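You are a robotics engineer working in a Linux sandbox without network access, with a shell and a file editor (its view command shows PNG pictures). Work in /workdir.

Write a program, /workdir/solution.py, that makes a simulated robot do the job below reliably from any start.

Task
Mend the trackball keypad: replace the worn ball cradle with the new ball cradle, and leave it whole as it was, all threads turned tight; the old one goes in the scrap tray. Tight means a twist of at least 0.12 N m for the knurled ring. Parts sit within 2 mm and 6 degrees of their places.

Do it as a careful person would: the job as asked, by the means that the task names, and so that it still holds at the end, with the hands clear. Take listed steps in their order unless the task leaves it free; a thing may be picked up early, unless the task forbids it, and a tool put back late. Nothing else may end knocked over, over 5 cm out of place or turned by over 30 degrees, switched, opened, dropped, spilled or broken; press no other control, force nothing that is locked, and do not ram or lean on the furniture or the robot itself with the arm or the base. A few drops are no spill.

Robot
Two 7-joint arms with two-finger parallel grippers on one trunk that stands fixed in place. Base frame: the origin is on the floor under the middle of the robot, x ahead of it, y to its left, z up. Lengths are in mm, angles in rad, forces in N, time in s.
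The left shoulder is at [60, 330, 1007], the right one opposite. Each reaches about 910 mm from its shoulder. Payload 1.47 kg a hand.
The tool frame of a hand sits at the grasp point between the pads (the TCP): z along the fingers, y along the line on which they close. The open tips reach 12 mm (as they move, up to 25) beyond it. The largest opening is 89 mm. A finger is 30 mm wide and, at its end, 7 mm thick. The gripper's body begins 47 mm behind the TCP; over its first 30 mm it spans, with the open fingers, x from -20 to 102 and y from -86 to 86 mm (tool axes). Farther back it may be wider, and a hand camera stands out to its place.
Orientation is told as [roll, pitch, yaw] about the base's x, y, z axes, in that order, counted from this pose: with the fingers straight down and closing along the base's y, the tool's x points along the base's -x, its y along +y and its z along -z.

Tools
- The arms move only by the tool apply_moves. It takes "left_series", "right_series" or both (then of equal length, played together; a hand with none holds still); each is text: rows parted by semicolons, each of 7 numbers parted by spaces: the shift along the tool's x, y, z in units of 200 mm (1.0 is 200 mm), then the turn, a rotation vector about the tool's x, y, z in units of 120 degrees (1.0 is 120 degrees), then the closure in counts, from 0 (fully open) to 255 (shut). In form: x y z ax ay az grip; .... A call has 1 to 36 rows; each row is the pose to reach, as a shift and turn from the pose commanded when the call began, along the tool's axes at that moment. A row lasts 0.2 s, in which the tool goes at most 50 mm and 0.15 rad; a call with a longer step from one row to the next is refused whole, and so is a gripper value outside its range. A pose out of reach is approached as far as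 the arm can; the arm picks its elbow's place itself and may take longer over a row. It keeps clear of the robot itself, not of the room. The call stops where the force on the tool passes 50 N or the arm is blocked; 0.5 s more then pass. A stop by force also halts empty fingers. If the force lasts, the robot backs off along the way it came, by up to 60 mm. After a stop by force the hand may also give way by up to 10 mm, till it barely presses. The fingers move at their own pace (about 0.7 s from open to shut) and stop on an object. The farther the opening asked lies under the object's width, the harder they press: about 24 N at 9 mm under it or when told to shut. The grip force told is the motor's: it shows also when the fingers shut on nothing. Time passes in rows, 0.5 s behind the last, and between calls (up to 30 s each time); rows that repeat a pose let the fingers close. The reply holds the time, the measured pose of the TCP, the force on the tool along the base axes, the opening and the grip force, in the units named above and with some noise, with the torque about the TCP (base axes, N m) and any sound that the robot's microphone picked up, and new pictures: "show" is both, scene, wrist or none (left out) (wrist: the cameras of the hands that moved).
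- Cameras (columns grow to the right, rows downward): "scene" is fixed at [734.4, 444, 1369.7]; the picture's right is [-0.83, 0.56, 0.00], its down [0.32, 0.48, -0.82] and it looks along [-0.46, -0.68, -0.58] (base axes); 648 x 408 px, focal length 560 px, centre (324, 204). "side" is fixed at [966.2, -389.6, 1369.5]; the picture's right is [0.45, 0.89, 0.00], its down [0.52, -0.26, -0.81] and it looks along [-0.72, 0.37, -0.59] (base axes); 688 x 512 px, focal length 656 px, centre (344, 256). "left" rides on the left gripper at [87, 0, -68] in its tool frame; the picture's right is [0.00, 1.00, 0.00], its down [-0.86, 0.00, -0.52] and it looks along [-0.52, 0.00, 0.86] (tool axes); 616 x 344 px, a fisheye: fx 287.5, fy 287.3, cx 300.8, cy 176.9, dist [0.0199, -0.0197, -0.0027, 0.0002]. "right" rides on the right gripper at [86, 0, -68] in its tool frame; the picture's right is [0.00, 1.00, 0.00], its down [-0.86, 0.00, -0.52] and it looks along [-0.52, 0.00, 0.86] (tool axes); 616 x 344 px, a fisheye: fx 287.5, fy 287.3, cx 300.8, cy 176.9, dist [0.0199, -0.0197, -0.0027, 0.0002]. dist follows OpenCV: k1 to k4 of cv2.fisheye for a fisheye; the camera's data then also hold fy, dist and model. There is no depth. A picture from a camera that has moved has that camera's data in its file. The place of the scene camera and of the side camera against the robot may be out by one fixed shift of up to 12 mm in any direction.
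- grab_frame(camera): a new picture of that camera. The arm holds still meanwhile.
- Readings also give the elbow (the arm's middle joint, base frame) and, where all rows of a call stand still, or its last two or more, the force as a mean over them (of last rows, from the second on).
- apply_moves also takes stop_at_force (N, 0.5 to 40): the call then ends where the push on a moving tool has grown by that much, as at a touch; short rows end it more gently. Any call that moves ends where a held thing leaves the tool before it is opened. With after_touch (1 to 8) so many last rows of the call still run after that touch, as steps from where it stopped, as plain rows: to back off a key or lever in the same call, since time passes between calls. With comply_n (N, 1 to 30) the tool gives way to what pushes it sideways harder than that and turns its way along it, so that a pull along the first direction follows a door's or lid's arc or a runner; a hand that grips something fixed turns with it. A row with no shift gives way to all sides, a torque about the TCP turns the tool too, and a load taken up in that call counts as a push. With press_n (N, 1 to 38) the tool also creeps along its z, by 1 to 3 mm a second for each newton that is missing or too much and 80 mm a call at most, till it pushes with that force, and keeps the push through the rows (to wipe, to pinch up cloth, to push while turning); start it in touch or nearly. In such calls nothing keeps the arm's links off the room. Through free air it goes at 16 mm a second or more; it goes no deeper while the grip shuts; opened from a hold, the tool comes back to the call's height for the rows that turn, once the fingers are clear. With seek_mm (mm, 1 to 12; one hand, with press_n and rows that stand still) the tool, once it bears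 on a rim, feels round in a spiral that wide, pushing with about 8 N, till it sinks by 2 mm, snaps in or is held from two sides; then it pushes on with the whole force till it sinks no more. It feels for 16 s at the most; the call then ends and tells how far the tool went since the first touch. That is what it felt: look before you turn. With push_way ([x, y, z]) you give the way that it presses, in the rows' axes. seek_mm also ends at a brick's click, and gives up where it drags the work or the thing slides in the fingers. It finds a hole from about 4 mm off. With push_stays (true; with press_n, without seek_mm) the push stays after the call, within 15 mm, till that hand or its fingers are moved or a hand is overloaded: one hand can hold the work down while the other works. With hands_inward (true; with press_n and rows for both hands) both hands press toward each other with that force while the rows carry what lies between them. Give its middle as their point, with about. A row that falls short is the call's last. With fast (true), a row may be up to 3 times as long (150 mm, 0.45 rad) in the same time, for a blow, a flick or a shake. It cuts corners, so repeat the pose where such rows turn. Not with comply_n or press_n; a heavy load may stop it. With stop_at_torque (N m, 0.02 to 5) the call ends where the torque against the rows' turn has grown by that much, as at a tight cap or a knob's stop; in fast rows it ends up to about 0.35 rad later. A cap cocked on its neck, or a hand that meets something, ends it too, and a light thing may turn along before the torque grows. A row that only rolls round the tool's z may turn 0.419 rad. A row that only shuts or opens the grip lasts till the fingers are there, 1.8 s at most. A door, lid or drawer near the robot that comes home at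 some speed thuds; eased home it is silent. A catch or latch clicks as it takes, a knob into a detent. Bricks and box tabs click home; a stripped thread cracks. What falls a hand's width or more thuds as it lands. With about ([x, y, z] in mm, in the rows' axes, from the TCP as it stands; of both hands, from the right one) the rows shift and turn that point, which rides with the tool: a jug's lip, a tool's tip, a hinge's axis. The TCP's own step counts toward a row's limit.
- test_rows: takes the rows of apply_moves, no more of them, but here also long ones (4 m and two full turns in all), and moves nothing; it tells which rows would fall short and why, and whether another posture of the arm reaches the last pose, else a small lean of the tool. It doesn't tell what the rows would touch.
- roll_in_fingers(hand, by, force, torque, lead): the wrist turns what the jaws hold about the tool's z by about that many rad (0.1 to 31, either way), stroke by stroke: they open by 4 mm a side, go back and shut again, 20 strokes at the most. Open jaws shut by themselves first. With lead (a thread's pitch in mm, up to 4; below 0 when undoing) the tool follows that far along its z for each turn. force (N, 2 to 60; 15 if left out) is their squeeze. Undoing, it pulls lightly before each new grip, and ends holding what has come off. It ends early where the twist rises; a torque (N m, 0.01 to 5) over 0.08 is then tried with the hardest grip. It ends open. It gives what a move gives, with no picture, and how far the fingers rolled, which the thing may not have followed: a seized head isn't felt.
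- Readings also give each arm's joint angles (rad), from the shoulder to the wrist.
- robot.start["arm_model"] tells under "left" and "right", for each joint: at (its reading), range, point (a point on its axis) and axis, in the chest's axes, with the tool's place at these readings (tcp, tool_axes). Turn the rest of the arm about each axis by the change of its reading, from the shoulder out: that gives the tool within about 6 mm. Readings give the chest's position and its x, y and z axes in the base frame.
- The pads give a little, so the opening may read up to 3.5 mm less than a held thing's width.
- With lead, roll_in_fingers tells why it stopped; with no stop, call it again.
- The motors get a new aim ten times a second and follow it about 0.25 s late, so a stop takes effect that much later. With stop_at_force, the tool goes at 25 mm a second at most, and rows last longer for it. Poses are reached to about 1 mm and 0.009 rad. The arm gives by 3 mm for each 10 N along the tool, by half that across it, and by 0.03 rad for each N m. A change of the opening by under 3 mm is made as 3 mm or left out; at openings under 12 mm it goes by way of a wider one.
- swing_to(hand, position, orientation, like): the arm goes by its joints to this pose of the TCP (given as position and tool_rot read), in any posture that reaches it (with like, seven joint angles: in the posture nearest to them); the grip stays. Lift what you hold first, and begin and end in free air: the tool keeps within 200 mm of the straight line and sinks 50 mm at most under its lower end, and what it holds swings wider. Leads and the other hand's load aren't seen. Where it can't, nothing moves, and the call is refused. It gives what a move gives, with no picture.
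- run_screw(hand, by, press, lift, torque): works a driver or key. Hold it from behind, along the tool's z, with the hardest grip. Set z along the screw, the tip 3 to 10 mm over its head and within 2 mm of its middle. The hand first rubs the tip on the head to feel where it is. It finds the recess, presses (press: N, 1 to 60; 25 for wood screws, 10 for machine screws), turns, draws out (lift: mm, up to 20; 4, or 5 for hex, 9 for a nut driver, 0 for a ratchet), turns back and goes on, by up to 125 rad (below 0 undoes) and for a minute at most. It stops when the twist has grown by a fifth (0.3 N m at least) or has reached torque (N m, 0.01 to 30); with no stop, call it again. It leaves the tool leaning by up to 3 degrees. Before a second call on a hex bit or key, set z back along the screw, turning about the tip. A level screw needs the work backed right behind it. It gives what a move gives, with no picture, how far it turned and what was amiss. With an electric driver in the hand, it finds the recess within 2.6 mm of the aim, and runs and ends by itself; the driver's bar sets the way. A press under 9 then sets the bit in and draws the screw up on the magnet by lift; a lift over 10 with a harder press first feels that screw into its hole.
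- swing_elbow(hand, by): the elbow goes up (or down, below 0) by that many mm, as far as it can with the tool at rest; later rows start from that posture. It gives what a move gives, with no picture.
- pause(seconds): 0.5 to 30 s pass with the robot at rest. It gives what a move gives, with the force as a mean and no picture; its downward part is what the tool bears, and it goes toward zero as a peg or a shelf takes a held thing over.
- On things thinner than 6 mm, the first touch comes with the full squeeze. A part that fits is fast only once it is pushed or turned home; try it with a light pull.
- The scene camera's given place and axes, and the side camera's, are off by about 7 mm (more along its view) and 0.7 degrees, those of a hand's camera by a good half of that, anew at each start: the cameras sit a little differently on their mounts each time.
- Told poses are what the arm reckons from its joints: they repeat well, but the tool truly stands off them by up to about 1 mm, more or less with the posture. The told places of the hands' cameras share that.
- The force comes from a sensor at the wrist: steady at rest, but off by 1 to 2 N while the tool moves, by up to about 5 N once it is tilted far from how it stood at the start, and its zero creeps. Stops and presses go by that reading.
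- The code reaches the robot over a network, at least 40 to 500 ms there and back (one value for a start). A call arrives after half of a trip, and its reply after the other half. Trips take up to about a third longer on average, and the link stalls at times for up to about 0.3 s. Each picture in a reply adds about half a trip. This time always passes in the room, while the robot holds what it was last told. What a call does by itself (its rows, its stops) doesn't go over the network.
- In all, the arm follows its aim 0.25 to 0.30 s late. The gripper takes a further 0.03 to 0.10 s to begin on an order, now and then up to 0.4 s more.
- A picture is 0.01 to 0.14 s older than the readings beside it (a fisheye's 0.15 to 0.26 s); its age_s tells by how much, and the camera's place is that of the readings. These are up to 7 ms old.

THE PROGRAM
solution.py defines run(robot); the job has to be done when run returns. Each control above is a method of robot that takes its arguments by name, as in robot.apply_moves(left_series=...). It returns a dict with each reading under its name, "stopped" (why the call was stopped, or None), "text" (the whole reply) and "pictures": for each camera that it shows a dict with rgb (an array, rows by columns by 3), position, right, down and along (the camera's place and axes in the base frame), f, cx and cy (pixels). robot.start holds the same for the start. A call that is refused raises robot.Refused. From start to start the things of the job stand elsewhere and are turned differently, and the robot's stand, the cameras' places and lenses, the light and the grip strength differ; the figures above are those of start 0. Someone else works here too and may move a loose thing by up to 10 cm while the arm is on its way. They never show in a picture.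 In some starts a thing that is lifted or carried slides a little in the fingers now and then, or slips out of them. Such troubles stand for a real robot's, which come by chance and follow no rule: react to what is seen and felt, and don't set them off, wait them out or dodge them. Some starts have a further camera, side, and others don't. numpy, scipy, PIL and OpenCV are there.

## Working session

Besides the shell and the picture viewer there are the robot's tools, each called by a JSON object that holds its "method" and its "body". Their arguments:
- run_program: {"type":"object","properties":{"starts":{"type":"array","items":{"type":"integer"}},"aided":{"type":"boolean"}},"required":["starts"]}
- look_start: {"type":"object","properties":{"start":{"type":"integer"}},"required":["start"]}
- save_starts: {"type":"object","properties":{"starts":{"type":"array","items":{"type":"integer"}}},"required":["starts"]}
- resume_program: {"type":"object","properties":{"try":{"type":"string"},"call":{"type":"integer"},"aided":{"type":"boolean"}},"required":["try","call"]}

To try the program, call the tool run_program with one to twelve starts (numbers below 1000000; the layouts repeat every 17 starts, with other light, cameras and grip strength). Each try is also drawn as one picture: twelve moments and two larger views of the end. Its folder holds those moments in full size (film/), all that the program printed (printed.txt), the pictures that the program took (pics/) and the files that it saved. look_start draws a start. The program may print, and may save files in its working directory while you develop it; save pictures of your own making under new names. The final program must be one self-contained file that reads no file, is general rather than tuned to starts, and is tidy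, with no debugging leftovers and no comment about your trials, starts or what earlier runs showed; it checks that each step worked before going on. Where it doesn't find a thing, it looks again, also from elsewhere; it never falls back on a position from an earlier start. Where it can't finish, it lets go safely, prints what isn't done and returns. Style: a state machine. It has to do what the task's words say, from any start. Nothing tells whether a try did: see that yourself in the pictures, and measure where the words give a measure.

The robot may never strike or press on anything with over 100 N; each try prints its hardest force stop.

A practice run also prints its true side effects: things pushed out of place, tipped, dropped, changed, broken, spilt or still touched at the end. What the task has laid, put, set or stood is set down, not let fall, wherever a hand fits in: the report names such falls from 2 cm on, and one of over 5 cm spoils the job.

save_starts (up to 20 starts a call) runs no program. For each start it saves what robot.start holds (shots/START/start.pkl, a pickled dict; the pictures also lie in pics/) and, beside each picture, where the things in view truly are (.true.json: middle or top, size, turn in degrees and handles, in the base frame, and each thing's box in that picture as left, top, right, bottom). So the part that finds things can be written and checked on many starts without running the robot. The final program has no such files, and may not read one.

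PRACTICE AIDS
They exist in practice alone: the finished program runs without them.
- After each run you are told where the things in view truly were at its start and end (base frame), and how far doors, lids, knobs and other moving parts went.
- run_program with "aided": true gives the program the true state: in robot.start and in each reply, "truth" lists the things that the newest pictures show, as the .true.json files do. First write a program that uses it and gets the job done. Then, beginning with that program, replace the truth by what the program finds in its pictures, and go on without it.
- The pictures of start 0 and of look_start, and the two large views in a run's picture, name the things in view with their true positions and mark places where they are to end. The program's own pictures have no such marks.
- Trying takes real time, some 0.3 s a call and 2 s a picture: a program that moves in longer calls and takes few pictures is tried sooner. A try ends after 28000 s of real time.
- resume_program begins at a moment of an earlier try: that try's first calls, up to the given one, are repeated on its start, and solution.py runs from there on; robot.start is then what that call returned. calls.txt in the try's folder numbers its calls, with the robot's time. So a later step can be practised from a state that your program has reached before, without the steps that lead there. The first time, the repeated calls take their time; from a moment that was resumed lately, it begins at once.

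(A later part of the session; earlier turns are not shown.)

```bash
cd /workdir && cat src/4_job.py
```

```text
# ---------------------------------------------------------------------------------------------
# The job
# ---------------------------------------------------------------------------------------------

ASIDE, NECK = "a free spot on the bench", "the keypad's neck"
STEPS = ((RING, ASIDE), (COLLAR, ASIDE), (BALL, PARTS_DISH), (WORN_CRADLE, SCRAP_TRAY),
         (NEW_CRADLE, NECK), (BALL, NECK), (COLLAR, NECK), (RING, NECK))
TRIES = 8                   # for each step

# Heights over the bench
CARRY = 42.0                # of a carried part's foot
OVER_STACK = 66.0           # the same where it passes the ball
TRAVEL = 76.0               # of empty fingertips
OVERVIEW = 210.0
PARKED = 300.0

# Offsets from the aim that are tried in turn when a part catches on a rim
PROBES = [np.zeros(3)] * 2 + [radius * np.array([np.cos(angle), np.sin(angle), 0])
                              for radius in (0.9, 1.7) for angle in np.radians([0, 180, 60, 240, 120, 300])]


class Repair:
    """The state machine. Each state is a method that returns the next one."""

    def __init__(self, robot):
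        self.robot = robot
        self.arms = [Arm(robot, "right"), Arm(robot, "left")]
        self.bench, self.bench_felt = BENCH_GUESS, False
        self.plates = {}                                # plate: (x, y, yaw)
        self.neck = None                                # the neck's axis, at the bench's height
        self.stack = [WORN_CRADLE, BALL, COLLAR, RING]  # what is on the neck
        self.loose = {}                                 # part: where its foot was last known
        self.screwed = True
        self.steps = list(STEPS)
        self.failures = 0
        self.spot = self.place_yaw = self.lean = self.glance = None

    def run(self):
        state = self.survey
        while state:
            try:
                state = state()
            except (Trouble, self.robot.Refused) as trouble:
                print(f"{state.__name__}: {trouble}")
                self.failures += 1
                if state == self.give_up:
                    return
                state = self.recover if self.failures < TRIES else self.give_up

    # States

    def survey(self):
        """Find the keypad, and feel the height of the bench."""
        first_views = [arm.view(self.robot.start["pictures"][arm.name]) for arm in self.arms]
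        self.park(self.arms[1])
        for view in first_views if not self.failures else ():
            self.note_plate(KEYPAD, find_plate(view, KEYPAD, view.eye + [200, 0, 0], 400, self.bench))
        if KEYPAD not in self.plates:
            self.search_plate(KEYPAD)
        arm = self.arm
        spot = self.free_spot(self.overview(self.neck), self.neck, [arm])
        arm.opening = 48.0
        axes = attitude(arm.yaw_at(spot))
        self.travel(at_height(spot, self.bench + 60), axes)
        if arm.move(spot + 10 * UP, step=5, stop_at_force=3):
            arm.move(arm.aim + 4 * UP)
        if not arm.feel(-50):
            raise Trouble("the bench wasn't felt")
        self.bench, self.bench_felt = arm.point[2] - tip_excess(arm.width), True
        self.neck[2] = self.bench
        return self.plan

    def plan(self):
        """Choose what comes next."""
        if not self.steps:
            return self.inspect if self.screwed else self.tighten
        return self.unscrew if self.screwed and self.steps[0][0] is RING else self.fetch

    def unscrew(self):
        """Undo the ring stroke by stroke, till a light pull shows that it is free."""
        arm, (low, high), lean = self.take_ring_station()
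        turn = 0.0
        while turn < 30:
            rise = min(turn * THREAD_PITCH / (2 * np.pi), RING.seat - RING_TIGHT)
            self.regrip_ring(RING_TIGHT + rise, low, lean)
            lead = (high - low) * THREAD_PITCH / (2 * np.pi)
            arm.move(arm.aim + lead * UP, attitude(high, lean), turn_step=0.13 if turn else 0.06)
            turn += high - low
            if turn > 12:
                start = arm.aim
                if not arm.feel(5, force=2.5):
                    arm.move(start, step=FEEL, stop_at_force=2)
                    arm.release()
                    self.screwed = False
                    return self.plan
                arm.move(start, step=2)
        raise Trouble("the ring doesn't come off")

    def fetch(self):
        """Look at where the part is to go, then find it and take it."""
        part, goal = self.steps[0]
        if part not in self.stack and part not in self.loose:
            self.search_part(part)
        source = self.neck if part in self.stack else self.loose[part]
        self.spot = None
        if goal is ASIDE:
            self.use(self.best_arm(source))
            target = self.spot = self.free_spot(self.overview(source), source, [self.arm])
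        else:
            if goal is not NECK and goal not in self.plates:
                self.search_plate(goal)
            target = self.neck if goal is NECK else self.plates[goal]
            both = self.best_arm(source, target)
            self.use(both or self.best_arm(source))
            if not both:
                target = self.spot = self.free_spot(self.overview(source), source, self.arms)
            elif goal is NECK:
                target = self.sight_neck()
        foot, view = self.sight_part(part)
        yaw, self.place_yaw, self.lean = self.choose_grip(part, foot, view, target, goal)
        self.grasp(part, foot, yaw)
        return self.insert if goal is NECK and self.spot is None else self.set_down

    def set_down(self):
        """Carry the held part to its free spot or its tray, and set it down there."""
        arm, (part, goal) = self.arm, self.steps[0]
        axes = attitude(self.place_yaw, self.lean)
        if self.spot is not None:
            target = self.spot
            self.check_hold(self.carry(target, axes))
        else:
            for _ in range(3):
                target = at_height(self.plates[goal], self.bench + goal.floor)
                view = self.carry(target, axes)
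                if not self.note_plate(goal, find_plate(view, goal, target, 130, self.bench)):
                    del self.plates[goal]
                    raise Trouble(f"the {goal.name} has gone")
                if gap(self.plates[goal], target) < 15:
                    break
            target = at_height(self.plates[goal], target[2])
            self.check_hold(view)
        self.lower(target, axes)
        if self.spot is not None and goal is not ASIDE:
            return self.plan
        return self.verify

    def insert(self):
        """Carry the held part to the neck and feel it into its seat."""
        arm, part = self.arm, self.steps[0][0]
        axes = attitude(self.place_yaw, self.lean)
        seat = self.neck + part.seat * UP
        view = self.carry(seat, axes)
        keypad = find_plate(view, KEYPAD, self.plates[KEYPAD], 30, self.bench)
        if keypad is None or gap(self.neck_of(keypad), self.neck) > 7:
            raise Trouble("the keypad has been moved")
        if abs(self.check_hold(view)) > np.radians(7):
            raise Trouble(f"the {part.name} has tilted in the fingers")
        hand = seat - axes @ arm.foot_in_hand
        height = min(part.entry + 2, arm.foot[2] - seat[2])
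        if arm.move(hand + height * UP, axes, step=3, stop_at_force=3):
            raise Trouble(f"the {part.name} met something over its seat")
        for probe in PROBES:
            arm.align(hand + probe + height * UP, axes)
            arm.feel(-height - 2.5)
            height = arm.foot[2] - seat[2]
            if height < 1.8:
                arm.release()
                return self.verify
            arm.move(arm.aim + 2 * UP, step=1)
            height += 2
        raise Trouble(f"the {part.name} doesn't go into its seat")

    def verify(self):
        """See that the part has ended where it was to go."""
        part, goal = self.steps[0]
        foot, view = self.sight_part(part) if goal is not NECK else (None, None)
        if goal is NECK:
            if not self.is_seated(part, part.seat):
                raise Trouble(f"the {part.name} doesn't sit right")
            self.stack.append(part)
            del self.loose[part]
        elif goal is not ASIDE and not self.is_in(goal, foot, view):
            raise Trouble(f"the {part.name} isn't in the {goal.name}")
        self.steps.pop(0)
        self.failures = 0
        return self.plan

    def tighten(self):
        """Run the ring down its thread, then creep on till the wrist reads the twist aimed at."""
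        arm, (low, high), lean = self.take_ring_station()
        lead = THREAD_PITCH / (2 * np.pi)
        turn, met = 0.0, False
        while not met:
            if turn > 32:
                raise Trouble("the ring doesn't get tight")
            height = max(RING.seat - turn * lead, RING_TIGHT)
            self.regrip_ring(height, high, lean)
            met = arm.move(arm.aim - (high - low) * lead * UP, attitude(low, lean),
                           turn_step=0.13 if turn < 8 and not self.failures else 0.05, stop_at_torque=0.1)
            turn += high - low
        rest = self.regrip_ring(RING_TIGHT, high, lean)
        twists = [0.0]
        for yaw in np.arange(high, high - 0.8, -0.03)[1:]:
            arm.move(arm.aim, attitude(yaw, lean))
            twists.append(arm.twist - rest)
            if min(twists[-2:]) >= AIM_TWIST or twists[-1] > 1.4 * AIM_TWIST:
                break
        arm.release()
        if min(twists[-2:]) < TIGHT_TWIST:
            raise Trouble("the ring doesn't hold its twist")
        if not self.is_seated(RING, RING_TIGHT):
            raise Trouble("the ring is tight before it is down")
        print(f"The ring is tight at {twists[-1]:.2f} N m.")
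        self.screwed, self.failures = True, 0
        return self.plan

    def inspect(self):
        """See that the worn cradle is still in the scrap tray, and take the hands away."""
        self.use(self.best_arm(self.loose[WORN_CRADLE]))
        foot, view = self.sight_part(WORN_CRADLE)
        if not self.is_in(SCRAP_TRAY, foot, view):
            self.steps.append((WORN_CRADLE, SCRAP_TRAY))
            return self.plan
        self.park(self.arm)
        print("The keypad is mended, and the worn cradle is in the scrap tray.")
        return None

    def recover(self):
        """Get back to an empty, raised hand."""
        self.let_go()
        return self.plan if self.bench_felt else self.survey

    def give_up(self):
        for part, goal in self.steps:
            print(f"Not done: the {part.name} to {getattr(goal, 'name', goal)}.")
        if self.steps or not self.screwed:
            print("Not done: tightening the ring on the mended keypad.")
        else:
            print("Not done: the last look at the scrap tray.")
        self.let_go()
        self.park(self.arm)
        return None

    # What is known of the bench

    def neck_of(self, keypad):
        return at_height(keypad[:2] + turned(NECK_AT, keypad[2]), self.bench)

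    def note_plate(self, plate, place):
        if place is not None:
            self.plates[plate] = place
            if plate is KEYPAD:
                self.neck = self.neck_of(place)
        return place is not None

    def on_plate(self, plate, places):
        """Places in a plate's own axes, and how far they are beyond its edge."""
        place = self.plates[plate]
        own = turned(places[..., :2] - place[:2], -place[2])
        return own, np.max(np.abs(own) - plate.half, axis=-1)

    def support(self, places, part=None):
        """Height of what is under these places, for a finger, or for the middle of a part."""
        heights = np.zeros(places.shape[:-1])
        for plate in self.plates:
            own, beyond = self.on_plate(plate, places)
            heights[beyond < 0] = plate.rim
            heights[beyond < -TRAY_WALL] = plate.floor
            if plate is KEYPAD:
                heights[on_keys(own)] = KEYS[2]
        heights[gap(places, self.neck) < NECK_RADIUS] = part.seat if part else COLLAR.seat
        if not part:
            for other, foot in self.loose.items():
                heights[gap(places, foot) < other.radius] = foot[2] - self.bench + other.height
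        return self.bench + heights

    def is_in(self, tray, foot, view):
        self.note_plate(tray, find_plate(view, tray, foot, 60, self.bench))
        return tray in self.plates and self.on_plate(tray, foot)[1] < -15

    def free_spot(self, view, near, arms):
        """The nearest bare spot that has room for a part and the fingers, and that these arms reach.
        It lies no deeper than the neck, which keeps the hand off what stands behind the keypad."""
        step = 4.0
        places = with_height(grid(near, 340, step), self.bench)
        bare = view.sample(view.mask("wood") * view.clear, view.pixels(places)) > 0.4
        room = cv2.distanceTransform(np.pad(np.uint8(bare), 1), cv2.DIST_L2, 5)[1:-1, 1:-1] * step
        good = (places[..., 0] < self.neck[0] + 10) & (gap(places, self.neck) > 105)
        for arm in arms:
            good &= arm.reaches(places + (TRAVEL + 10) * UP, STRAIGHT_DOWN)
        for foot in self.loose.values():
            good &= gap(places, foot) > 95
        good &= room > 42
        if not good.any():
            raise Trouble("there is no free spot on the bench")
        cost = np.where(good, gap(places, near) + 6 * np.maximum(62 - room, 0), np.inf)
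        return places[np.unravel_index(np.argmin(cost), cost.shape)]

    # Choosing arms and grips

    def best_arm(self, *places):
        """The arm that works best at all these places, or None if no arm reaches them all."""
        costs = {}
        for arm in self.arms:
            lean = arm.lean_for(*[(at_height(place, self.bench + TRAVEL + 5), arm.yaw_at(place, 0.5))
                                  for place in places])
            if lean is not None:
                costs[arm] = lean + 0.12 * (arm is not self.arms[0]) + 0.05 * (arm is not self.arm)
        if not costs and len(places) == 1:
            raise Trouble("a thing lies out of reach")
        return min(costs, key=costs.get, default=None)

    def use(self, arm):
        """Go on with this arm, its camera calibrated and the other arm out of its way."""
        if arm is not self.arm:
            self.park(self.arm)
            self.arm = arm
        if not arm.calibrated:
            self.calibrate_camera()

    def choose_grip(self, part, foot, view, target, goal):
        """Yaw at the grasp, yaw at the target and lean, so that the fingers have room at both
        and the new cradle's bearings end as the worn one's were."""
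        arm, choices = self.arm, []
        to_plate = self.spot is None and goal is not NECK
        bearings = bearing_angle(view, foot) if part is NEW_CRADLE and self.spot is None else None
        swings = np.arange(SWING[0], SWING[1] + 0.01, 0.05)
        place_yaws = np.array([arm.yaw_at(target, swing) for swing in swings])
        for swing in swings:
            yaw = arm.yaw_at(foot, swing)
            cost = swing + 0.5 * self.crowding(part, foot, yaw, view)
            place_costs = swings.copy()
            if bearings is not None:
                place_costs += 20 * np.abs(wrap(bearings + place_yaws - yaw - self.plates[KEYPAD][2], 2 * np.pi / 3))
            if to_plate:
                place_costs += 3 * np.abs(wrap(place_yaws + np.pi / 2 - self.plates[goal][2], np.pi))
            place_yaw = place_yaws[np.argmin(place_costs)]
            top = OVER_STACK + part.grip
            lean = arm.lean_for((at_height(foot, self.bench + top), yaw),
                                (at_height(target, self.bench + top), place_yaw))
            if lean is not None:
                choices.append((cost + place_costs.min() + 4 * lean, yaw, place_yaw, lean))
        if not choices:
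            raise Trouble(f"no grip on the {part.name} reaches its goal")
        return min(choices)[1:]

    def crowding(self, part, foot, yaw, view):
        """How much stands where the open fingers come down round a part."""
        if part in self.stack:
            return 0.0
        pads = np.array([(x, side * (part.radius + y)) for x in (-16, 0, 16) for y in (3, 9, 16) for side in (-1, 1)])
        places = foot[:2] + turned(pads, yaw)
        crowding = np.sum(self.support(places) > foot[2] + part.grip - 1.5)
        if foot[2] < self.bench + 2:
            pixels = view.pixels(with_height(places, self.bench)[None])
            crowding += 0.2 * np.sum(view.sample((1 - view.mask("wood")) * view.clear, pixels))
        return crowding

    # Looking

    def viewpoint(self, place, height, swing=SWING[0]):
        """A pose over a place, drawn toward the shoulder as far as the reach demands."""
        arm, point = self.arm, at_height(place, self.bench + height)
        inward = unit(at_height(arm.shoulder - point, 0))
        yaw = arm.yaw_at(point, swing)
        while arm.lean_for((point, yaw)) is None:
            point = point + 10 * inward
        return point, attitude(yaw, arm.lean_for((point, yaw)))

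    def close_up(self, place, height=TRAVEL, swing=SWING[0]):
        self.arm.opening = max(self.arm.opening, 66.0)
        return self.travel(*self.viewpoint(place, height, swing), look=True)

    def overview(self, place):
        """A view from high up, on the robot's side of a place."""
        depth = place[0] if self.neck is None else min(place[0], self.neck[0])
        return self.close_up((max(depth - 70, 330), place[1]), OVERVIEW)

    def sweep(self, around):
        """Overviews of more and more of the bench, starting at a place."""
        for shift in (0, -120, 120, -300, 300, -480, 480):
            place = np.array([around[0], np.clip(around[1] + shift, -560, 560)])
            if self.arm.side * place[1] < -230:
                self.park(self.arm)
                self.arm = self.arms[self.arm is self.arms[0]]
            yield self.overview(place)

    def search_plate(self, plate):
        for view in self.sweep(self.neck if self.neck is not None else (430, -50)):
            if self.note_plate(plate, find_plate(view, plate, view.eye + [170, 0, 0], 360, self.bench)):
                return
        raise Trouble(f"the {plate.name} isn't to be seen")

    def search_part(self, part):
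        for view in self.sweep(self.loose.get(part, self.neck)):
            foot = find_part(view, part, view.eye + [150, 0, 0], 340, lambda xy: self.support(xy, part))
            if foot is not None:
                self.loose[part] = foot
                return
        raise Trouble(f"the {part.name} isn't to be seen")

    def sight_keypad(self):
        """A close view of the neck, taken again if the keypad isn't where it was."""
        for _ in range(4):
            expected = self.neck
            view = self.close_up(expected)
            if not self.note_plate(KEYPAD, find_plate(view, KEYPAD, self.plates[KEYPAD], 120, self.bench)):
                self.search_plate(KEYPAD)
            elif gap(self.neck, expected) < 20:
                return view
        raise Trouble("the keypad isn't where it was seen")

    def sight_neck(self):
        """Measure the neck's axis by what stands on it."""
        self.glance = self.sight_keypad()
        stack = [part for part in self.stack if self.screwed or part is not RING]
        arcs = stack_edges(stack)
        if RING in self.stack and not self.screwed:
            arcs = arcs[:-1] + raised(RING.shown, RING.seat)
        neck, sharpness = fit_upright(self.glance, arcs, self.neck, 10)
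        if sharpness < 1.0:
            raise Trouble("the neck doesn't look as it should")
        self.neck = neck
        return neck

    def sight_part(self, part):
        """The part's foot, measured from close over it, and that view."""
        if part in self.stack:
            return self.sight_neck() + part.seat * UP, self.glance
        for _ in range(4):
            expected = self.loose[part]
            view = self.close_up(expected, max(expected[2] - self.bench + part.height + 22, 50))
            foot = find_part(view, part, expected, 130, lambda xy: self.support(xy, part))
            if foot is None:
                self.search_part(part)
            else:
                self.loose[part] = foot
                if gap(foot, expected) < 8:
                    return foot, view
        raise Trouble(f"the {part.name} isn't where it was seen")

    def is_seated(self, part, height):
        """Whether the part stands upright on the neck's axis at this height."""
        seat = self.neck + height * UP
        foot, sharpness = fit_upright(self.close_up(seat), part.shown, seat, 6)
        return sharpness > 1.0 and gap(foot, seat) < 2.0

    def calibrate_camera(self):
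        """Find the camera's true mount from views of the neck with the hand turned and shifted."""
        self.sight_keypad()
        stations = (((0, 0), TRAVEL, SWING[0]), ((0, 0), TRAVEL, 0.9), ((0, 0), TRAVEL, SWING[1]),
                    ((-30, 0), 170, SWING[1]), ((-30, 60), 170, SWING[0]), ((-30, -60), 170, SWING[0]),
                    ((0, 0), TRAVEL + 25, SWING[0]))
        views = [self.close_up(self.neck[:2] + shift, height, swing) for shift, height, swing in stations]
        mount, neck, misfit = calibrate(views, stack_edges(self.stack), self.neck)
        if misfit > 2.0:
            raise Trouble("the views of the keypad don't agree")
        self.arm.mount, self.arm.calibrated, self.neck = mount, True, neck

    def check_hold(self, view):
        """Follow a slide of the held part. Returns by how much it has tilted."""
        arm = self.arm
        foot, tilt = arm.sight_in_hand(view)
        if np.linalg.norm(foot - arm.foot_in_hand) > 6:
            arm.foot_in_hand = foot
        return tilt

    # Handling

    def travel(self, point, axes, look=False):
        """Take the hand to a pose, up and over what stands on the bench."""
        arm = self.arm
        floor = self.bench + TRAVEL
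        if arm.aim[2] < floor - 3 and (gap(arm.aim, point) > 8 or np.abs(axes - arm.aim_axes).max() > 0.1):
            arm.move(at_height(arm.aim, floor), step=20)
        points = [at_height(point, max(point[2], min(floor, arm.aim[2]))), point]
        if arm.aim[2] < point[2] and gap(arm.aim, point) <= 8:
            points.insert(0, at_height(arm.aim, min(point[2], floor)))
        return arm.look(points, axes) if look else arm.move(points, axes)

    def park(self, arm):
        point = np.array([310.0, arm.side * 470.0, self.bench + PARKED])
        if arm.aim[2] < self.bench + TRAVEL:
            arm.move(at_height(arm.aim, self.bench + TRAVEL), step=20)
        over = at_height(arm.aim + 0.3 * (point - arm.aim), max(arm.aim[2], self.bench + OVERVIEW))
        over[0] = min(arm.aim[0] - 60, 420)
        arm.move([over, point], attitude(arm.yaw_at(point)))

    def grip_point(self, part, foot, lean):
        """Where the hand goes to hold a part, with the fingers' lowest corner clear of its support."""
        return foot + (part.grip + tip_excess(part.held) + 12 * np.sin(lean)) * UP

    def grasp(self, part, foot, yaw):
        arm, axes = self.arm, attitude(yaw, self.lean)
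        point = self.grip_point(part, foot, self.lean)
        arm.opening = part.held + 13
        self.travel(at_height(point, max(foot[2] + part.height + 10, arm.aim[2])), axes)
        if arm.move(point, step=5, stop_at_force=4):
            raise Trouble(f"the fingers met something beside the {part.name}")
        if not arm.squeeze(part):
            raise Trouble(f"the fingers didn't find the {part.name}")
        arm.hold(part, foot)
        if part in self.stack:
            self.stack.remove(part)
        self.loose[part] = foot
        if arm.move(arm.aim + (part.entry + 2) * UP, step=2.5, stop_at_force=6):
            raise Trouble(f"the {part.name} sticks")

    def carry_height(self, place):
        near_ball = BALL in self.stack and gap(place, self.neck) < 90
        return self.bench + (OVER_STACK if near_ball else CARRY)

    def carry(self, target, axes):
        """Carry the held part low over the bench to above a target. Returns the view from there."""
        arm = self.arm
        start = arm.foot
        arm.move(arm.aim + max(self.carry_height(start) - start[2], 0) * UP, step=10)
        line = np.linspace(start, target, int(gap(start, target) / 15) + 2)
        feet = np.array([at_height(place, self.carry_height(place)) for place in line])
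        try:
            return arm.look(feet - axes @ arm.foot_in_hand, axes, step=20)
        finally:
            self.loose[self.steps[0][0]] = at_height(arm.point, self.bench)

    def lower(self, target, axes):
        """Set the held part down by touch."""
        arm, part = self.arm, self.arm.part
        hand = target - axes @ arm.foot_in_hand
        arm.move(at_height(hand, arm.aim[2]), axes, step=10)
        if not arm.move(hand + 5 * UP, step=4, stop_at_force=3):
            arm.feel(-12)
        if arm.foot[2] > target[2] + 6:
            raise Trouble(f"something is in the way of the {part.name}")
        self.loose[part] = at_height(arm.foot, target[2])
        arm.release()

    def let_go(self):
        """Set down what the hand holds on a free spot, or open it where it is, and raise it."""
        arm = self.arm
        if arm.part:
            start = arm.foot
            arm.move(arm.aim + max(self.carry_height(start) - start[2], 0) * UP, step=3)
            spot = self.free_spot(self.travel(at_height(arm.aim - [40, 0, 0], self.bench + 130), arm.aim_axes, True),
                                  start, [arm])
            axes = attitude(arm.yaw_at(spot), self.lean)
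            self.carry(spot, axes)
            self.lower(spot, axes)
        elif arm.opening < arm.width - 3:
            arm.release()
        arm.move(at_height(arm.aim, max(arm.aim[2], self.bench + TRAVEL)), step=10)

    def take_ring_station(self):
        """Measure the neck and stand over it. Returns the arm, its span of yaw and its lean."""
        self.use(self.best_arm(self.neck))
        arm, neck = self.arm, self.sight_neck()
        span = sorted(arm.yaw_at(neck, swing) for swing in SWING)
        lean = arm.lean_for(*[(neck + 35 * UP, yaw) for yaw in span])
        if lean is None:
            raise Trouble("the ring lies out of reach")
        return arm, span, lean

    def regrip_ring(self, height, yaw, lean):
        """Take the ring afresh at this yaw. Returns the twist that the wrist read while open."""
        arm = self.arm
        point, axes = self.grip_point(RING, self.neck + height * UP, lean), attitude(yaw, lean)
        arm.set_opening(RING.held + 10)
        if arm.aim[2] > point[2] + 10:
            arm.move(at_height(point, self.bench + TRAVEL), axes)
            if arm.move(point, step=5, stop_at_force=4):
                raise Trouble("the fingers met something beside the ring")
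        else:
            arm.move(point, axes)
        rest = arm.twist
        if not arm.squeeze(RING):
            raise Trouble("the fingers didn't find the ring")
        return rest


def run(robot):
    Repair(robot).run()
```

```bash
cd /workdir && ls runs | tail -20 && cat lg.sh lib.py ins.py t7.py && ls runs/$(ls runs | tail -1)
```

```text
002_start0
003_start0
004_start0
005_start0
006_start0
007_start0
008_start0
009_start0
010_start0
011_start0
011_start1
011_start2
011_start4
#!/bin/bash
# lg.sh RUN [from-call to-call] : short log, or full log between calls
if [ -z "$2" ]; then grep -E '^(==|!!)|Traceback|Error|sound|heard' runs/$1/log.txt | cut -c1-110; else
awk -v a=$2 -v b=$3 '/^      # /{n=$2} n>=a&&n<=b' runs/$1/log.txt | sed 's/^ *//; s/, /,/g' | cut -c1-190; fi
from sol import *
import pickle
from mont import mont
def load(run): return pickle.load(open(f'runs/{run}/pics.pkl','rb'))
def mk(p,mount=None): return View(p,p['mount'] if mount is None else mount,p['screens'])
def crop(v,centre,half=60,sc=4,draw=(),label=''):
    u,w=v.pixels(np.array(centre,float)).round().astype(int)
    im=np.ascontiguousarray(np.uint8(np.clip(v.balanced*1.15,0,1)*255)[:,:,::-1])
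    im=cv2.resize(cv2.getRectSubPix(im,(2*half+1,2*half+1),(float(u),float(w))),None,fx=sc,fy=sc,interpolation=cv2.INTER_CUBIC)
    for pts in draw:
        for q in v.pixels(pts).reshape(-1,2):
            cv2.circle(im,tuple(np.int32(((q-[u,w]+half+.5)*sc-.5)*16)),14,(0,255,0),-1,cv2.LINE_AA,4)
    cv2.putText(im,str(label),(3,12),0,.45,(0,255,255),1);return im
def save(ims,cols): cv2.imwrite('v/a.png',mont(ims,cols))
np.set_printoptions(precision=2,suppress=True,linewidth=170)
import re,sys
for run in sys.argv[1:]:
    st=None;out=[];T={}
    for l in open(f'runs/{run}/log.txt'):
        m=re.match(r' +TRUE (.*) \[(.*)\] (\S+) (\S+)',l)
        if m: T[m[1]]=([int(float(x)) for x in m[2].split(',')],m[4])
        if l.startswith('=='):
            if st: print(run[-7:],st,' '.join(out))
            m=re.match(r'== insert (.*) (right|left)',l);st=m and m[1].replace('new ','');out=[]
        elif st and 'stopped' in l:
            m=re.search(r'\[(.*?)\].*F \[(.*?)\]',l);out.append('%s@%d/t%s(%s)'%(m[1].replace(' ',''),T[st][0][2],T[st][1],m[2].split(', ')[2]))
from lib import *
import sys
P={p.name:p for p in (RING,COLLAR,BALL,NEW_CRADLE,WORN_CRADLE)}
for run in sys.argv[1:]:
    ps=load(run);print(run,ps[-1]['mount']*[1,1,1,57,57,57])
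    for i,p in enumerate(ps):
        if p['part'] and not p['tag'].startswith(('recover','give')):
            part=P[p['part']];v=mk(p);A=p['axes']
            x,s=climb(lambda x:v.edge_score(part.edges,p['foot']+A@x,-A[:,2])[0],np.zeros(3),[.5,.5,.5])
            t=p['truth'].get(part.name.replace('new ',''))
            print('  ',i,part.name[:12],x,round(s,2),'told-truth',(p['foot']+part.height/2*UP-t[0]) if t else '')
calls.txt
film
film.png
log.txt
pics
pics.pkl
printed.txt
solution.py
```

```bash
cd /workdir && d=$(ls -d runs/011*0* | head -1); ls -d runs/011*; grep -v TRUE $d/log.txt | cut -c1-190 | head -150
```

```text
runs/011_start0
runs/011_start1
runs/011_start2
runs/011_start4
== survey knurled ring right call 0 t 0.0
   pic 0
   pic 1
      # 1 l [309.1, 470.2, 1123.6] [0.002, 0.004, 0.763] F [-0.3, -0.7, 0.2] Tz 0.0 w 88.9  
   find_plate keypad [470.6, -293.8, 1157.8] 400 800.00 -> [489.1, -125.3, 4.49]
   find_plate keypad [600.0, 89.0, 1116.1] 400 800.00 -> [486.5, -134.5, 4.49]
      # 2 r [391.1, -190.2, 1033.4] [0.004, 0.002, 0.147] F [-0.1, -0.1, -0.1] Tz 0.0 w 88.9  
   pic 2
   free_spot [461.31, -190.26, 800.0] (.) -> [461.31, -298.26, 800.0]
      # 3 r [461.5, -298.6, 883.4] [-0.002, 0.002, -0.173] F [0.0, 0.2, 0.4] Tz 0.0 w 48.3  
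      # 4 r [461.5, -298.6, 832.8] [-0.002, 0.0, -0.173] F [0.0, 0.1, -0.1] Tz 0.0 w 48.3  
      # 5 r [461.9, -298.3, 823.1] [-0.002, 0.0, -0.173] F [0.1, -0.2, 0.3] Tz -0.01 w 48.3 stopped in row 17 (right hand): the force on the tool changed by as much as was asked;  
== unscrew knurled ring right call 5 t 14.1
      # 6 r [461.0, -298.9, 899.6] [0.0, -0.002, -0.173] F [0.1, -0.1, -0.1] Tz 0.0 w 66.5  
      # 7 r [461.1, -190.4, 899.1] [0.003, 0.0, 0.085] F [0.2, 0.0, 0.0] Tz -0.01 w 66.5  
   pic 3
   find_plate keypad [486.5, -134.5, 4.49] 120 800.14 -> [491.5, -124.5, 4.49]
      # 8 r [466.3, -180.1, 898.8] [0.003, 0.0, 0.101] F [0.0, 0.0, -0.2] Tz 0.0 w 66.5  
   pic 4
      # 9 r [465.8, -179.8, 898.8] [0.002, 0.0, -0.543] F [0.0, 0.0, -0.1] Tz -0.01 w 66.5  
   pic 5
      # 10 r [466.1, -180.0, 898.8] [0.002, 0.0, -1.196] F [0.2, -0.2, 0.0] Tz -0.01 w 66.5  
   pic 6
      # 11 r [436.4, -180.3, 993.7] [-0.001, 0.002, -1.173] F [-0.1, -0.1, 0.0] Tz -0.01 w 66.5  
   pic 7
      # 12 r [436.3, -120.3, 993.4] [-0.002, 0.002, 0.258] F [0.0, -0.1, -0.1] Tz -0.01 w 66.5  
   pic 8
      # 13 r [436.1, -240.6, 993.2] [-0.001, -0.002, -0.014] F [0.2, 0.0, -0.1] Tz -0.01 w 66.5  
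   pic 9
      # 14 r [465.9, -180.5, 924.2] [0.0, 0.0, 0.101] F [0.1, -0.2, -0.1] Tz -0.01 w 66.5  
   pic 10
   fit_upright .. [466.31, -180.26, 800.14] 16 -> ([464.44, -183.57, 800.14] 1.42)
   fit_upright .. [466.31, -180.26, 800.14] 16 -> ([466.33, -180.43, 800.14] 1.42)
   fit_upright .. [466.31, -180.26, 800.14] 16 -> ([469.85, -179.24, 800.14] 1.43)
   fit_upright .. [466.31, -180.26, 800.14] 16 -> ([468.34, -179.38, 800.14] 1.78)
   fit_upright .. [466.31, -180.26, 800.14] 16 -> ([463.32, -181.43, 800.14] 1.77)
   fit_upright .. [466.31, -180.26, 800.14] 16 -> ([462.81, -183.95, 800.14] 1.79)
   fit_upright .. [466.31, -180.26, 800.14] 16 -> ([464.15, -182.78, 800.14] 1.52)
   fit_upright .. [469.48, -185.26, 800.14] 4 -> ([467.33, -184.46, 800.14] 1.86)
   fit_upright .. [469.48, -185.26, 800.14] 4 -> ([467.71, -183.67, 800.14] 1.82)
   fit_upright .. [469.48, -185.26, 800.14] 4 -> ([468.45, -183.63, 800.14] 1.85)
   fit_upright .. [469.48, -185.26, 800.14] 4 -> ([468.55, -184.98, 800.14] 1.93)
   fit_upright .. [469.48, -185.26, 800.14] 4 -> ([469.39, -185.39, 800.14] 1.97)
   fit_upright .. [469.48, -185.26, 800.14] 4 -> ([469.54, -185.2, 800.14] 1.94)
   fit_upright .. [469.48, -185.26, 800.14] 4 -> ([467.99, -184.76, 800.14] 1.91)
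   fit_upright .. [468.74, -184.56, 800.14] 2 -> ([468.75, -184.48, 800.14] 1.83)
   fit_upright .. [468.74, -184.56, 800.14] 2 -> ([468.71, -184.5, 800.14] 1.79)
   fit_upright .. [468.74, -184.56, 800.14] 2 -> ([468.71, -184.69, 800.14] 1.80)
   fit_upright .. [468.74, -184.56, 800.14] 2 -> ([468.81, -184.38, 800.14] 1.92)
   fit_upright .. [468.74, -184.56, 800.14] 2 -> ([468.93, -184.64, 800.14] 1.94)
   fit_upright .. [468.74, -184.56, 800.14] 2 -> ([468.92, -184.79, 800.14] 1.93)
   fit_upright .. [468.74, -184.56, 800.14] 2 -> ([468.91, -184.66, 800.14] 1.89)
   calibrate .. .. [466.31, -180.26, 800.14] -> ([-2.87, 4.85, -4.47, -0.0, 0.0, 0.01] [468.8, -184.48, 800.14] 0.22)
      # 15 r [468.0, -184.4, 899.7] [0.002, -0.002, 0.092] F [0.2, -0.2, -0.1] Tz -0.02 w 66.5  
   pic 11
   find_plate keypad [491.5, -124.5, 4.49] 120 800.14 -> [498.0, -126.0, 4.49]
   fit_upright .. [472.81, -181.76, 800.14] 10 -> ([468.48, -184.14, 800.14] 1.85)
   sight_neck  -> [468.48, -184.14, 800.14]
      # 16 r [468.0, -184.4, 899.7] [0.002, -0.002, 0.092] F [0.1, -0.2, 0.0] Tz -0.01 w 63.3  
      # 17 r [469.1, -183.9, 898.9] [-0.002, -0.003, -1.206] F [0.0, 0.1, 0.0] Tz -0.01 w 63.3  
      # 18 r [468.6, -183.8, 842.6] [-0.002, -0.002, -1.204] F [-0.1, -0.1, 0.0] Tz -0.01 w 63.3  
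      # 19 r [467.7, -184.1, 842.6] [-0.005, -0.002, -1.205] F [-2.5, -1.2, 1.0] Tz -0.03 w 53.9  
      # 20 r [467.5, -185.6, 842.8] [-0.004, 0.004, 0.093] F [-3.9, -3.7, 2.1] Tz -0.04 w 53.9  
      # 21 r [467.5, -185.6, 842.8] [-0.004, 0.004, 0.093] F [0.0, -0.1, 0.0] Tz -0.01 w 63.7  
      # 22 r [469.0, -183.5, 843.6] [-0.004, 0.0, -1.209] F [0.0, -0.2, -0.1] Tz 0.0 w 63.7  
      # 23 r [468.5, -183.7, 843.5] [-0.005, -0.002, -1.208] F [-2.3, -1.0, 0.0] Tz -0.01 w 54.9  
      # 24 r [467.5, -185.5, 843.7] [-0.003, 0.005, 0.091] F [-6.2, -3.2, 2.2] Tz -0.04 w 54.9  
      # 25 r [467.5, -185.5, 843.7] [-0.003, 0.005, 0.091] F [0.0, 0.0, -0.2] Tz -0.01 w 64.4  
      # 26 r [469.2, -184.3, 843.7] [0.0, 0.001, -1.208] F [-0.1, -0.3, -0.1] Tz 0.01 w 64.4  
      # 27 r [468.4, -183.7, 844.0] [-0.003, 0.002, -1.206] F [-2.7, -0.9, 0.8] Tz -0.01 w 54.9  
      # 28 r [467.8, -185.6, 844.3] [-0.002, 0.004, 0.089] F [-5.0, -2.8, 2.0] Tz 0.0 w 54.9  
      # 29 r [467.7, -185.6, 844.3] [-0.002, 0.003, 0.091] F [-0.2, 0.0, -0.2] Tz -0.01 w 64.4  
      # 30 r [469.2, -183.2, 844.6] [0.004, 0.0, -1.206] F [0.1, 0.0, -0.2] Tz -0.01 w 64.4  
      # 31 r [468.7, -183.2, 843.7] [0.0, 0.0, -1.208] F [-1.5, -0.6, -0.2] Tz -0.01 w 53.9  
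      # 32 r [468.2, -185.5, 844.0] [-0.002, 0.002, 0.094] F [-5.6, -5.1, 2.2] Tz -0.04 w 53.9  
      # 33 r [468.2, -185.6, 844.0] [-0.002, 0.002, 0.098] F [0.0, 0.1, 0.0] Tz 0.0 w 63.7  
      # 34 r [468.5, -183.9, 844.4] [0.003, 0.002, -1.213] F [-0.1, -0.3, -0.2] Tz -0.01 w 63.7  
      # 35 r [469.2, -183.3, 845.3] [0.007, 0.002, -1.213] F [2.4, 0.5, 0.7] Tz -0.02 w 54.9  
      # 36 r [467.9, -185.8, 845.4] [0.002, 0.003, 0.093] F [-2.8, -3.6, 2.9] Tz -0.04 w 54.9  
      # 37 r [467.8, -185.9, 845.3] [0.002, 0.002, 0.094] F [0.0, 0.1, -0.2] Tz 0.0 w 64.0  
      # 38 r [469.5, -183.4, 845.2] [0.004, -0.002, -1.206] F [0.0, 0.1, -0.1] Tz 0.01 w 64.0  
      # 39 r [469.4, -183.4, 845.3] [0.004, -0.002, -1.206] F [-0.4, 0.2, 0.1] Tz -0.01 w 54.9  
      # 40 r [468.3, -185.7, 845.7] [0.0, 0.003, 0.087] F [-5.5, -5.3, 3.4] Tz -0.04 w 54.9  
      # 41 r [468.4, -185.8, 845.7] [0.002, 0.004, 0.091] F [-0.1, 0.3, -0.1] Tz 0.01 w 64.4  
      # 42 r [468.7, -183.2, 845.3] [-0.002, 0.002, -1.208] F [-0.3, 0.5, -0.2] Tz -0.01 w 64.4  
      # 43 r [469.1, -182.8, 845.5] [0.0, 0.002, -1.208] F [1.6, 1.1, 0.3] Tz -0.02 w 54.2  
      # 44 r [467.3, -185.8, 845.7] [-0.002, 0.002, 0.092] F [-5.2, -5.4, 3.2] Tz -0.04 w 54.2  
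      # 45 r [467.4, -185.9, 845.8] [-0.003, 0.002, 0.094] F [-0.1, 0.3, -0.1] Tz -0.01 w 63.7  
      # 46 r [469.3, -183.8, 844.9] [0.0, -0.002, -1.206] F [-0.2, 0.2, 0.0] Tz 0.01 w 63.7  
      # 47 r [469.3, -183.3, 845.1] [0.0, -0.002, -1.204] F [-0.2, 0.5, 0.2] Tz 0.0 w 54.9  
      # 48 r [468.1, -185.7, 845.6] [0.0, 0.002, 0.087] F [-4.3, -5.7, 2.0] Tz -0.04 w 54.2  
      # 49 r [468.0, -185.7, 845.6] [0.0, 0.002, 0.089] F [-0.1, 0.4, -0.1] Tz -0.01 w 64.0  
      # 50 r [468.7, -182.9, 846.4] [0.002, -0.002, -1.206] F [-0.1, 0.5, -0.1] Tz 0.0 w 64.0  
      # 51 r [469.1, -182.9, 846.6] [0.003, -0.002, -1.206] F [1.5, 1.0, 0.3] Tz -0.02 w 54.9  
      # 52 r [467.7, -185.6, 847.1] [-0.002, 0.003, 0.096] F [-4.9, -5.4, 3.6] Tz -0.05 w 54.9  
      # 53 r [467.7, -185.7, 847.1] [-0.002, 0.003, 0.098] F [-0.3, 0.4, -0.2] Tz 0.0 w 64.4  
      # 54 r [468.6, -182.9, 846.3] [0.0, 0.0, -1.206] F [-0.3, 0.3, 0.0] Tz 0.0 w 64.4  
      # 55 r [469.2, -183.1, 846.8] [0.009, 0.004, -1.206] F [1.9, -0.5, 0.9] Tz -0.03 w 54.2  
      # 56 r [468.0, -185.0, 847.0] [0.0, 0.0, 0.089] F [-1.3, -5.2, 1.5] Tz -0.02 w 54.2  
      # 57 r [467.9, -184.9, 847.0] [-0.002, 0.002, 0.092] F [-0.9, -2.4, 0.9] Tz 0.0 w 54.2 stopped in row 4 (right hand): the force on the tool changed by as much as was asked;  
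      # 58 r [468.3, -184.6, 847.0] [-0.007, 0.005, 0.089] F [-3.5, -7.7, 3.6] Tz -0.03 w 54.2  
      # 59 r [468.0, -184.7, 847.0] [-0.007, 0.005, 0.092] F [-0.1, 0.5, 0.0] Tz 0.0 w 64.0  
      # 60 r [469.3, -181.4, 846.9] [0.002, 0.0, -1.21] F [-0.1, 0.3, -0.1] Tz 0.0 w 64.0  
      # 61 r [469.4, -181.5, 847.0] [0.002, 0.0, -1.208] F [-0.2, 0.2, 0.1] Tz 0.0 w 54.2  
      # 62 r [468.8, -184.6, 846.8] [0.003, 0.001, 0.091] F [-4.0, -4.4, 0.8] Tz -0.02 w 54.2  
      # 63 r [469.7, -182.3, 850.6] [0.002, 0.0, 0.093] F [-1.7, -0.3, 3.2] Tz -0.05 w 54.2 stopped in row 8 (right hand): the force on the tool changed by as much as was asked;  
      # 64 r [469.8, -182.2, 850.4] [0.0, -0.003, 0.094] F [-0.5, -0.7, 7.7] Tz 0.02 w 54.2  
      # 65 r [469.8, -182.4, 850.3] [0.0, -0.003, 0.094] F [-0.2, 0.5, -0.1] Tz -0.01 w 64.0  
      # 66 r [468.6, -184.0, 845.7] [0.0, 0.002, -1.209] F [-0.2, 0.5, -0.1] Tz 0.0 w 64.0  
      # 67 r [470.0, -183.1, 847.0] [0.005, 0.002, -1.211] F [3.1, 1.5, 0.7] Tz 0.0 w 54.9  
      # 68 r [469.3, -183.9, 846.9] [0.0, -0.007, 0.089] F [3.3, 0.8, 1.3] Tz -0.01 w 54.9  
      # 69 r [469.2, -184.0, 846.9] [-0.002, -0.003, 0.089] F [1.0, 0.7, -0.2] Tz 0.0 w 54.9 stopped in row 4 (right hand): the force on the tool changed by as much as was asked;  
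      # 70 r [468.6, -184.0, 847.3] [0.005, -0.004, 0.094] F [3.4, 1.3, -1.3] Tz 0.0 w 54.9  
      # 71 r [467.4, -184.3, 847.2] [0.005, -0.004, 0.094] F [-0.1, 0.5, -0.2] Tz 0.01 w 64.4  
      # 72 r [467.8, -184.2, 847.2] [0.0, 0.002, -1.208] F [0.0, 0.4, -0.1] Tz 0.0 w 64.4  
      # 73 r [468.9, -183.2, 848.4] [0.005, 0.003, -1.206] F [2.6, 1.9, 0.4] Tz 0.01 w 54.2  
      # 74 r [468.1, -183.8, 848.3] [0.002, -0.005, 0.094] F [3.0, 1.1, 0.5] Tz -0.01 w 54.2  
      # 75 r [466.7, -184.2, 852.3] [0.002, -0.004, 0.093] F [0.0, 0.6, -0.9] Tz 0.0 w 54.2  
      # 76 r [467.7, -184.3, 848.3] [0.002, -0.004, 0.093] F [0.1, 0.5, -0.2] Tz 0.01 w 54.2  
      # 77 r [467.6, -184.3, 848.3] [0.002, -0.004, 0.093] F [0.0, 0.5, -0.1] Tz 0.01 w 62.6  
== fetch knurled ring right call 77 t 164.9
      # 78 r [467.7, -184.0, 899.3] [0.002, -0.005, 0.093] F [0.1, 0.4, -0.3] Tz 0.01 w 66.1  
      # 79 r [398.8, -184.1, 1033.0] [0.002, 0.005, 0.155] F [0.0, 0.5, -0.3] Tz 0.0 w 66.1  
   pic 12
   free_spot [468.48, -184.14, 800.14] (.) -> [452.48, -288.14, 800.14]
      # 80 r [468.3, -183.8, 900.0] [0.003, 0.0, 0.098] F [-0.2, 0.6, -0.2] Tz 0.0 w 66.1  
   pic 13
   find_plate keypad [498.0, -126.0, 4.49] 120 800.14 -> [498.0, -124.5, 4.49]
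   fit_upright .. [472.81, -180.26, 800.14] 10 -> ([469.74, -182.33, 800.14] 1.87)
   sight_neck  -> [469.74, -182.33, 800.14]
   choose_grip knurled ring [469.74, -182.33, 822.44] [452.48, -288.14, 800.14] a free spot on the bench -> (0.10 -0.14 0.00)
      # 81 r [470.1, -182.5, 899.6] [0.003, 0.0, 0.098] F [0.0, 0.5, -0.1] Tz 0.0 w 66.1  
      # 82 r [469.4, -182.0, 847.0] [0.003, 0.0, 0.098] F [-0.1, 0.5, -0.4] Tz 0.01 w 66.1  
      # 83 r [469.7, -183.0, 847.1] [0.0, 0.0, 0.096] F [0.6, -1.9, 0.4] Tz 0.01 w 54.2  
   hold knurled ring [469.74, -182.33, 822.44] -> None
      # 84 r [469.6, -182.1, 879.0] [0.004, 0.0, 0.098] F [0.0, 0.6, -0.9] Tz 0.01 w 54.2  
== set_down knurled ring right call 84 t 178.6
      # 85 r [469.7, -182.5, 891.1] [0.004, 0.0, 0.098] F [-0.1, 0.5, -1.1] Tz -0.01 w 54.2  
      # 86 r [452.6, -288.3, 866.3] [-0.002, 0.003, -0.145] F [-0.2, 0.7, -1.0] Tz 0.01 w 54.2  
   pic 14
   sight_in_hand  -> ([-0.57, 0.0, 2.6] 0.01)
      # 87 r [452.6, -288.2, 866.4] [-0.002, 0.003, -0.145] F [-0.1, 0.6, -1.0] Tz 0.01 w 54.2  
      # 88 r [452.1, -287.9, 830.2] [-0.002, 0.003, -0.143] F [-0.1, 0.7, -0.8] Tz 0.01 w 54.2  
      # 89 r [452.6, -287.6, 824.6] [-0.002, 0.003, -0.143] F [-0.1, 0.5, 0.0] Tz 0.01 w 54.2 stopped in row 11 (right hand): the force on the tool changed by as much as was asked;  
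      # 90 r [452.6, -287.6, 824.6] [-0.002, 0.002, -0.143] F [-0.1, 0.5, -0.1] Tz 0.0 w 62.6  
== verify knurled ring right call 90 t 190.1
      # 91 r [452.2, -287.9, 873.0] [-0.002, 0.0, -0.145] F [-0.2, 0.6, -0.3] Tz 0.0 w 66.1  
   pic 15
   fit_upright .. [452.63, -287.65, 800.14] 5 -> ([452.27, -287.27, 800.14] 1.54)
   find_part knurled ring [452.63, -287.65, 800.14] 130 <lambda> -> [452.27, -287.27, 800.14]
```

```bash
cd /workdir && grep -rho "stopped.*" runs/00[2-9]*/printed.txt runs/*/calls.txt | cut -c1-420 | sort | uniq -c | sort -rn | head -8; head -c 1200 runs/011_start0/calls.txt; echo; grep -E '^(==|!!)' runs/011_start4/log.txt | cut -c1-100 | head -70
```

```text
      3 stopped in row 9 (right hand): the force on the tool changed by as much as was asked; the commanded pose now lies on the row's line, as far along as the tool got
      1 stopped'])
      1 stopped', None), ('time', 77.8), ('fingers rolled', -3.997), ('strokes', 2), ('pictures', {})]
      1 stopped', None), ('time', 58.1), ('fingers rolled', -6.004), ('strokes', 3), ('pictures', {})]
      1 stopped', None), ('time', 308.4), ('fingers rolled', 7.994), ('strokes', 3), ('pictures', {})]
      1 stopped', 'the twist at the wrist rose to the torque asked for'), ('time', 353.9), ('fingers rolled', 0.017), ('strokes', 2), ('pictures', {})]
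      1 stopped', 'the twist at the wrist rose to the torque asked for'), ('time', 342.0), ('fingers rolled', 4.311), ('strokes', 4), ('pictures', {})]
      1 stopped', 'it has come off its thread and is still held'), ('time', 96.3), ('fingers rolled', -3.508), ('strokes', 2), ('pictures', {})]
1 3.0 s apply_moves
2 5.2 s apply_moves
3 7.2 s apply_moves
4 10.1 s apply_moves
5 14.1 s apply_moves
6 15.6 s apply_moves
7 17.3 s apply_moves
8 18.9 s apply_moves
9 21.0 s apply_moves
10 23.4 s apply_moves
11 25.1 s apply_moves
12 28.7 s apply_moves
13 30.4 s apply_moves
14 32.2 s apply_moves
15 34.4 s apply_moves
16 35.8 s apply_moves
17 38.5 s apply_moves
18 41.5 s apply_moves
19 42.8 s apply_moves
20 47.9 s apply_moves
21 49.6 s apply_moves
22 52.5 s apply_moves
23 54.0 s apply_moves
24 56.9 s apply_moves
25 58.6 s apply_moves
26 61.2 s apply_moves
27 62.5 s apply_moves
28 65.4 s apply_moves
29 67.1 s apply_moves
30 69.9 s apply_moves
31 71.4 s apply_moves
32 74.0 s apply_moves
33 75.8 s apply_moves
34 78.6 s apply_moves
35 79.9 s apply_moves
36 82.8 s apply_moves
37 84.5 s apply_moves
38 87.4 s apply_moves
39 88.6 s apply_moves
40 91.3 s apply_moves
41 93.2 s apply_moves
42 95.9 s apply_moves
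43 97.2 s apply_moves
44 100.0 s apply_moves
45 101.8 s apply_moves
46 104.6 s apply_moves
47 105.9 s apply_moves
48 108.6 s apply_moves
49 110.3 s apply_moves
50 113.0 s apply_moves
51 114.2 s apply_moves
52 116.9 s apply_moves
53 118.6 s apply_moves
54 121.5 s apply_moves
55 122.8 s ap
== survey knurled ring right call 0 t 0.0
== unscrew knurled ring right call 6 t 15.9
== fetch knurled ring right call 102 t 205.7
!! TROUBLE the knurled ring sticks call 109
== recover knurled ring right call 109 t 217.0
== fetch knurled ring right call 119 t 235.9
== set_down knurled ring right call 125 t 247.9
== verify knurled ring right call 131 t 258.1
== fetch ball collar right call 132 t 259.5
== set_down ball collar right call 139 t 270.9
== verify ball collar right call 145 t 282.1
== fetch tracking ball right call 146 t 283.5
== set_down tracking ball right call 153 t 294.9
== verify tracking ball right call 159 t 306.9
== fetch worn ball cradle right call 161 t 311.3
== set_down worn ball cradle right call 168 t 322.4
== verify worn ball cradle right call 174 t 333.9
== fetch new ball cradle right call 176 t 337.2
!! TROUBLE the fingers met something beside the new ball cradle call 183
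== recover new ball cradle right call 183 t 349.3
== fetch new ball cradle right call 184 t 350.9
!! TROUBLE the fingers met something beside the new ball cradle call 189
== recover new ball cradle right call 189 t 359.5
== fetch new ball cradle right call 190 t 361.1
!! TROUBLE the fingers met something beside the new ball cradle call 195
== recover new ball cradle right call 195 t 370.6
== fetch new ball cradle right call 196 t 372.6
!! TROUBLE the fingers met something beside the new ball cradle call 201
== recover new ball cradle right call 201 t 381.5
== fetch new ball cradle right call 202 t 383.1
!! TROUBLE the fingers met something beside the new ball cradle call 206
== recover new ball cradle right call 206 t 391.0
== fetch new ball cradle right call 207 t 392.6
!! TROUBLE the fingers met something beside the new ball cradle call 211
== recover new ball cradle right call 211 t 399.9
== fetch new ball cradle right call 212 t 401.5
!! TROUBLE the fingers met something beside the new ball cradle call 217
== recover new ball cradle right call 217 t 410.6
== fetch new ball cradle right call 218 t 412.2
!! TROUBLE the fingers met something beside the new ball cradle call 223
== give_up new ball cradle right call 223 t 421.1
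```

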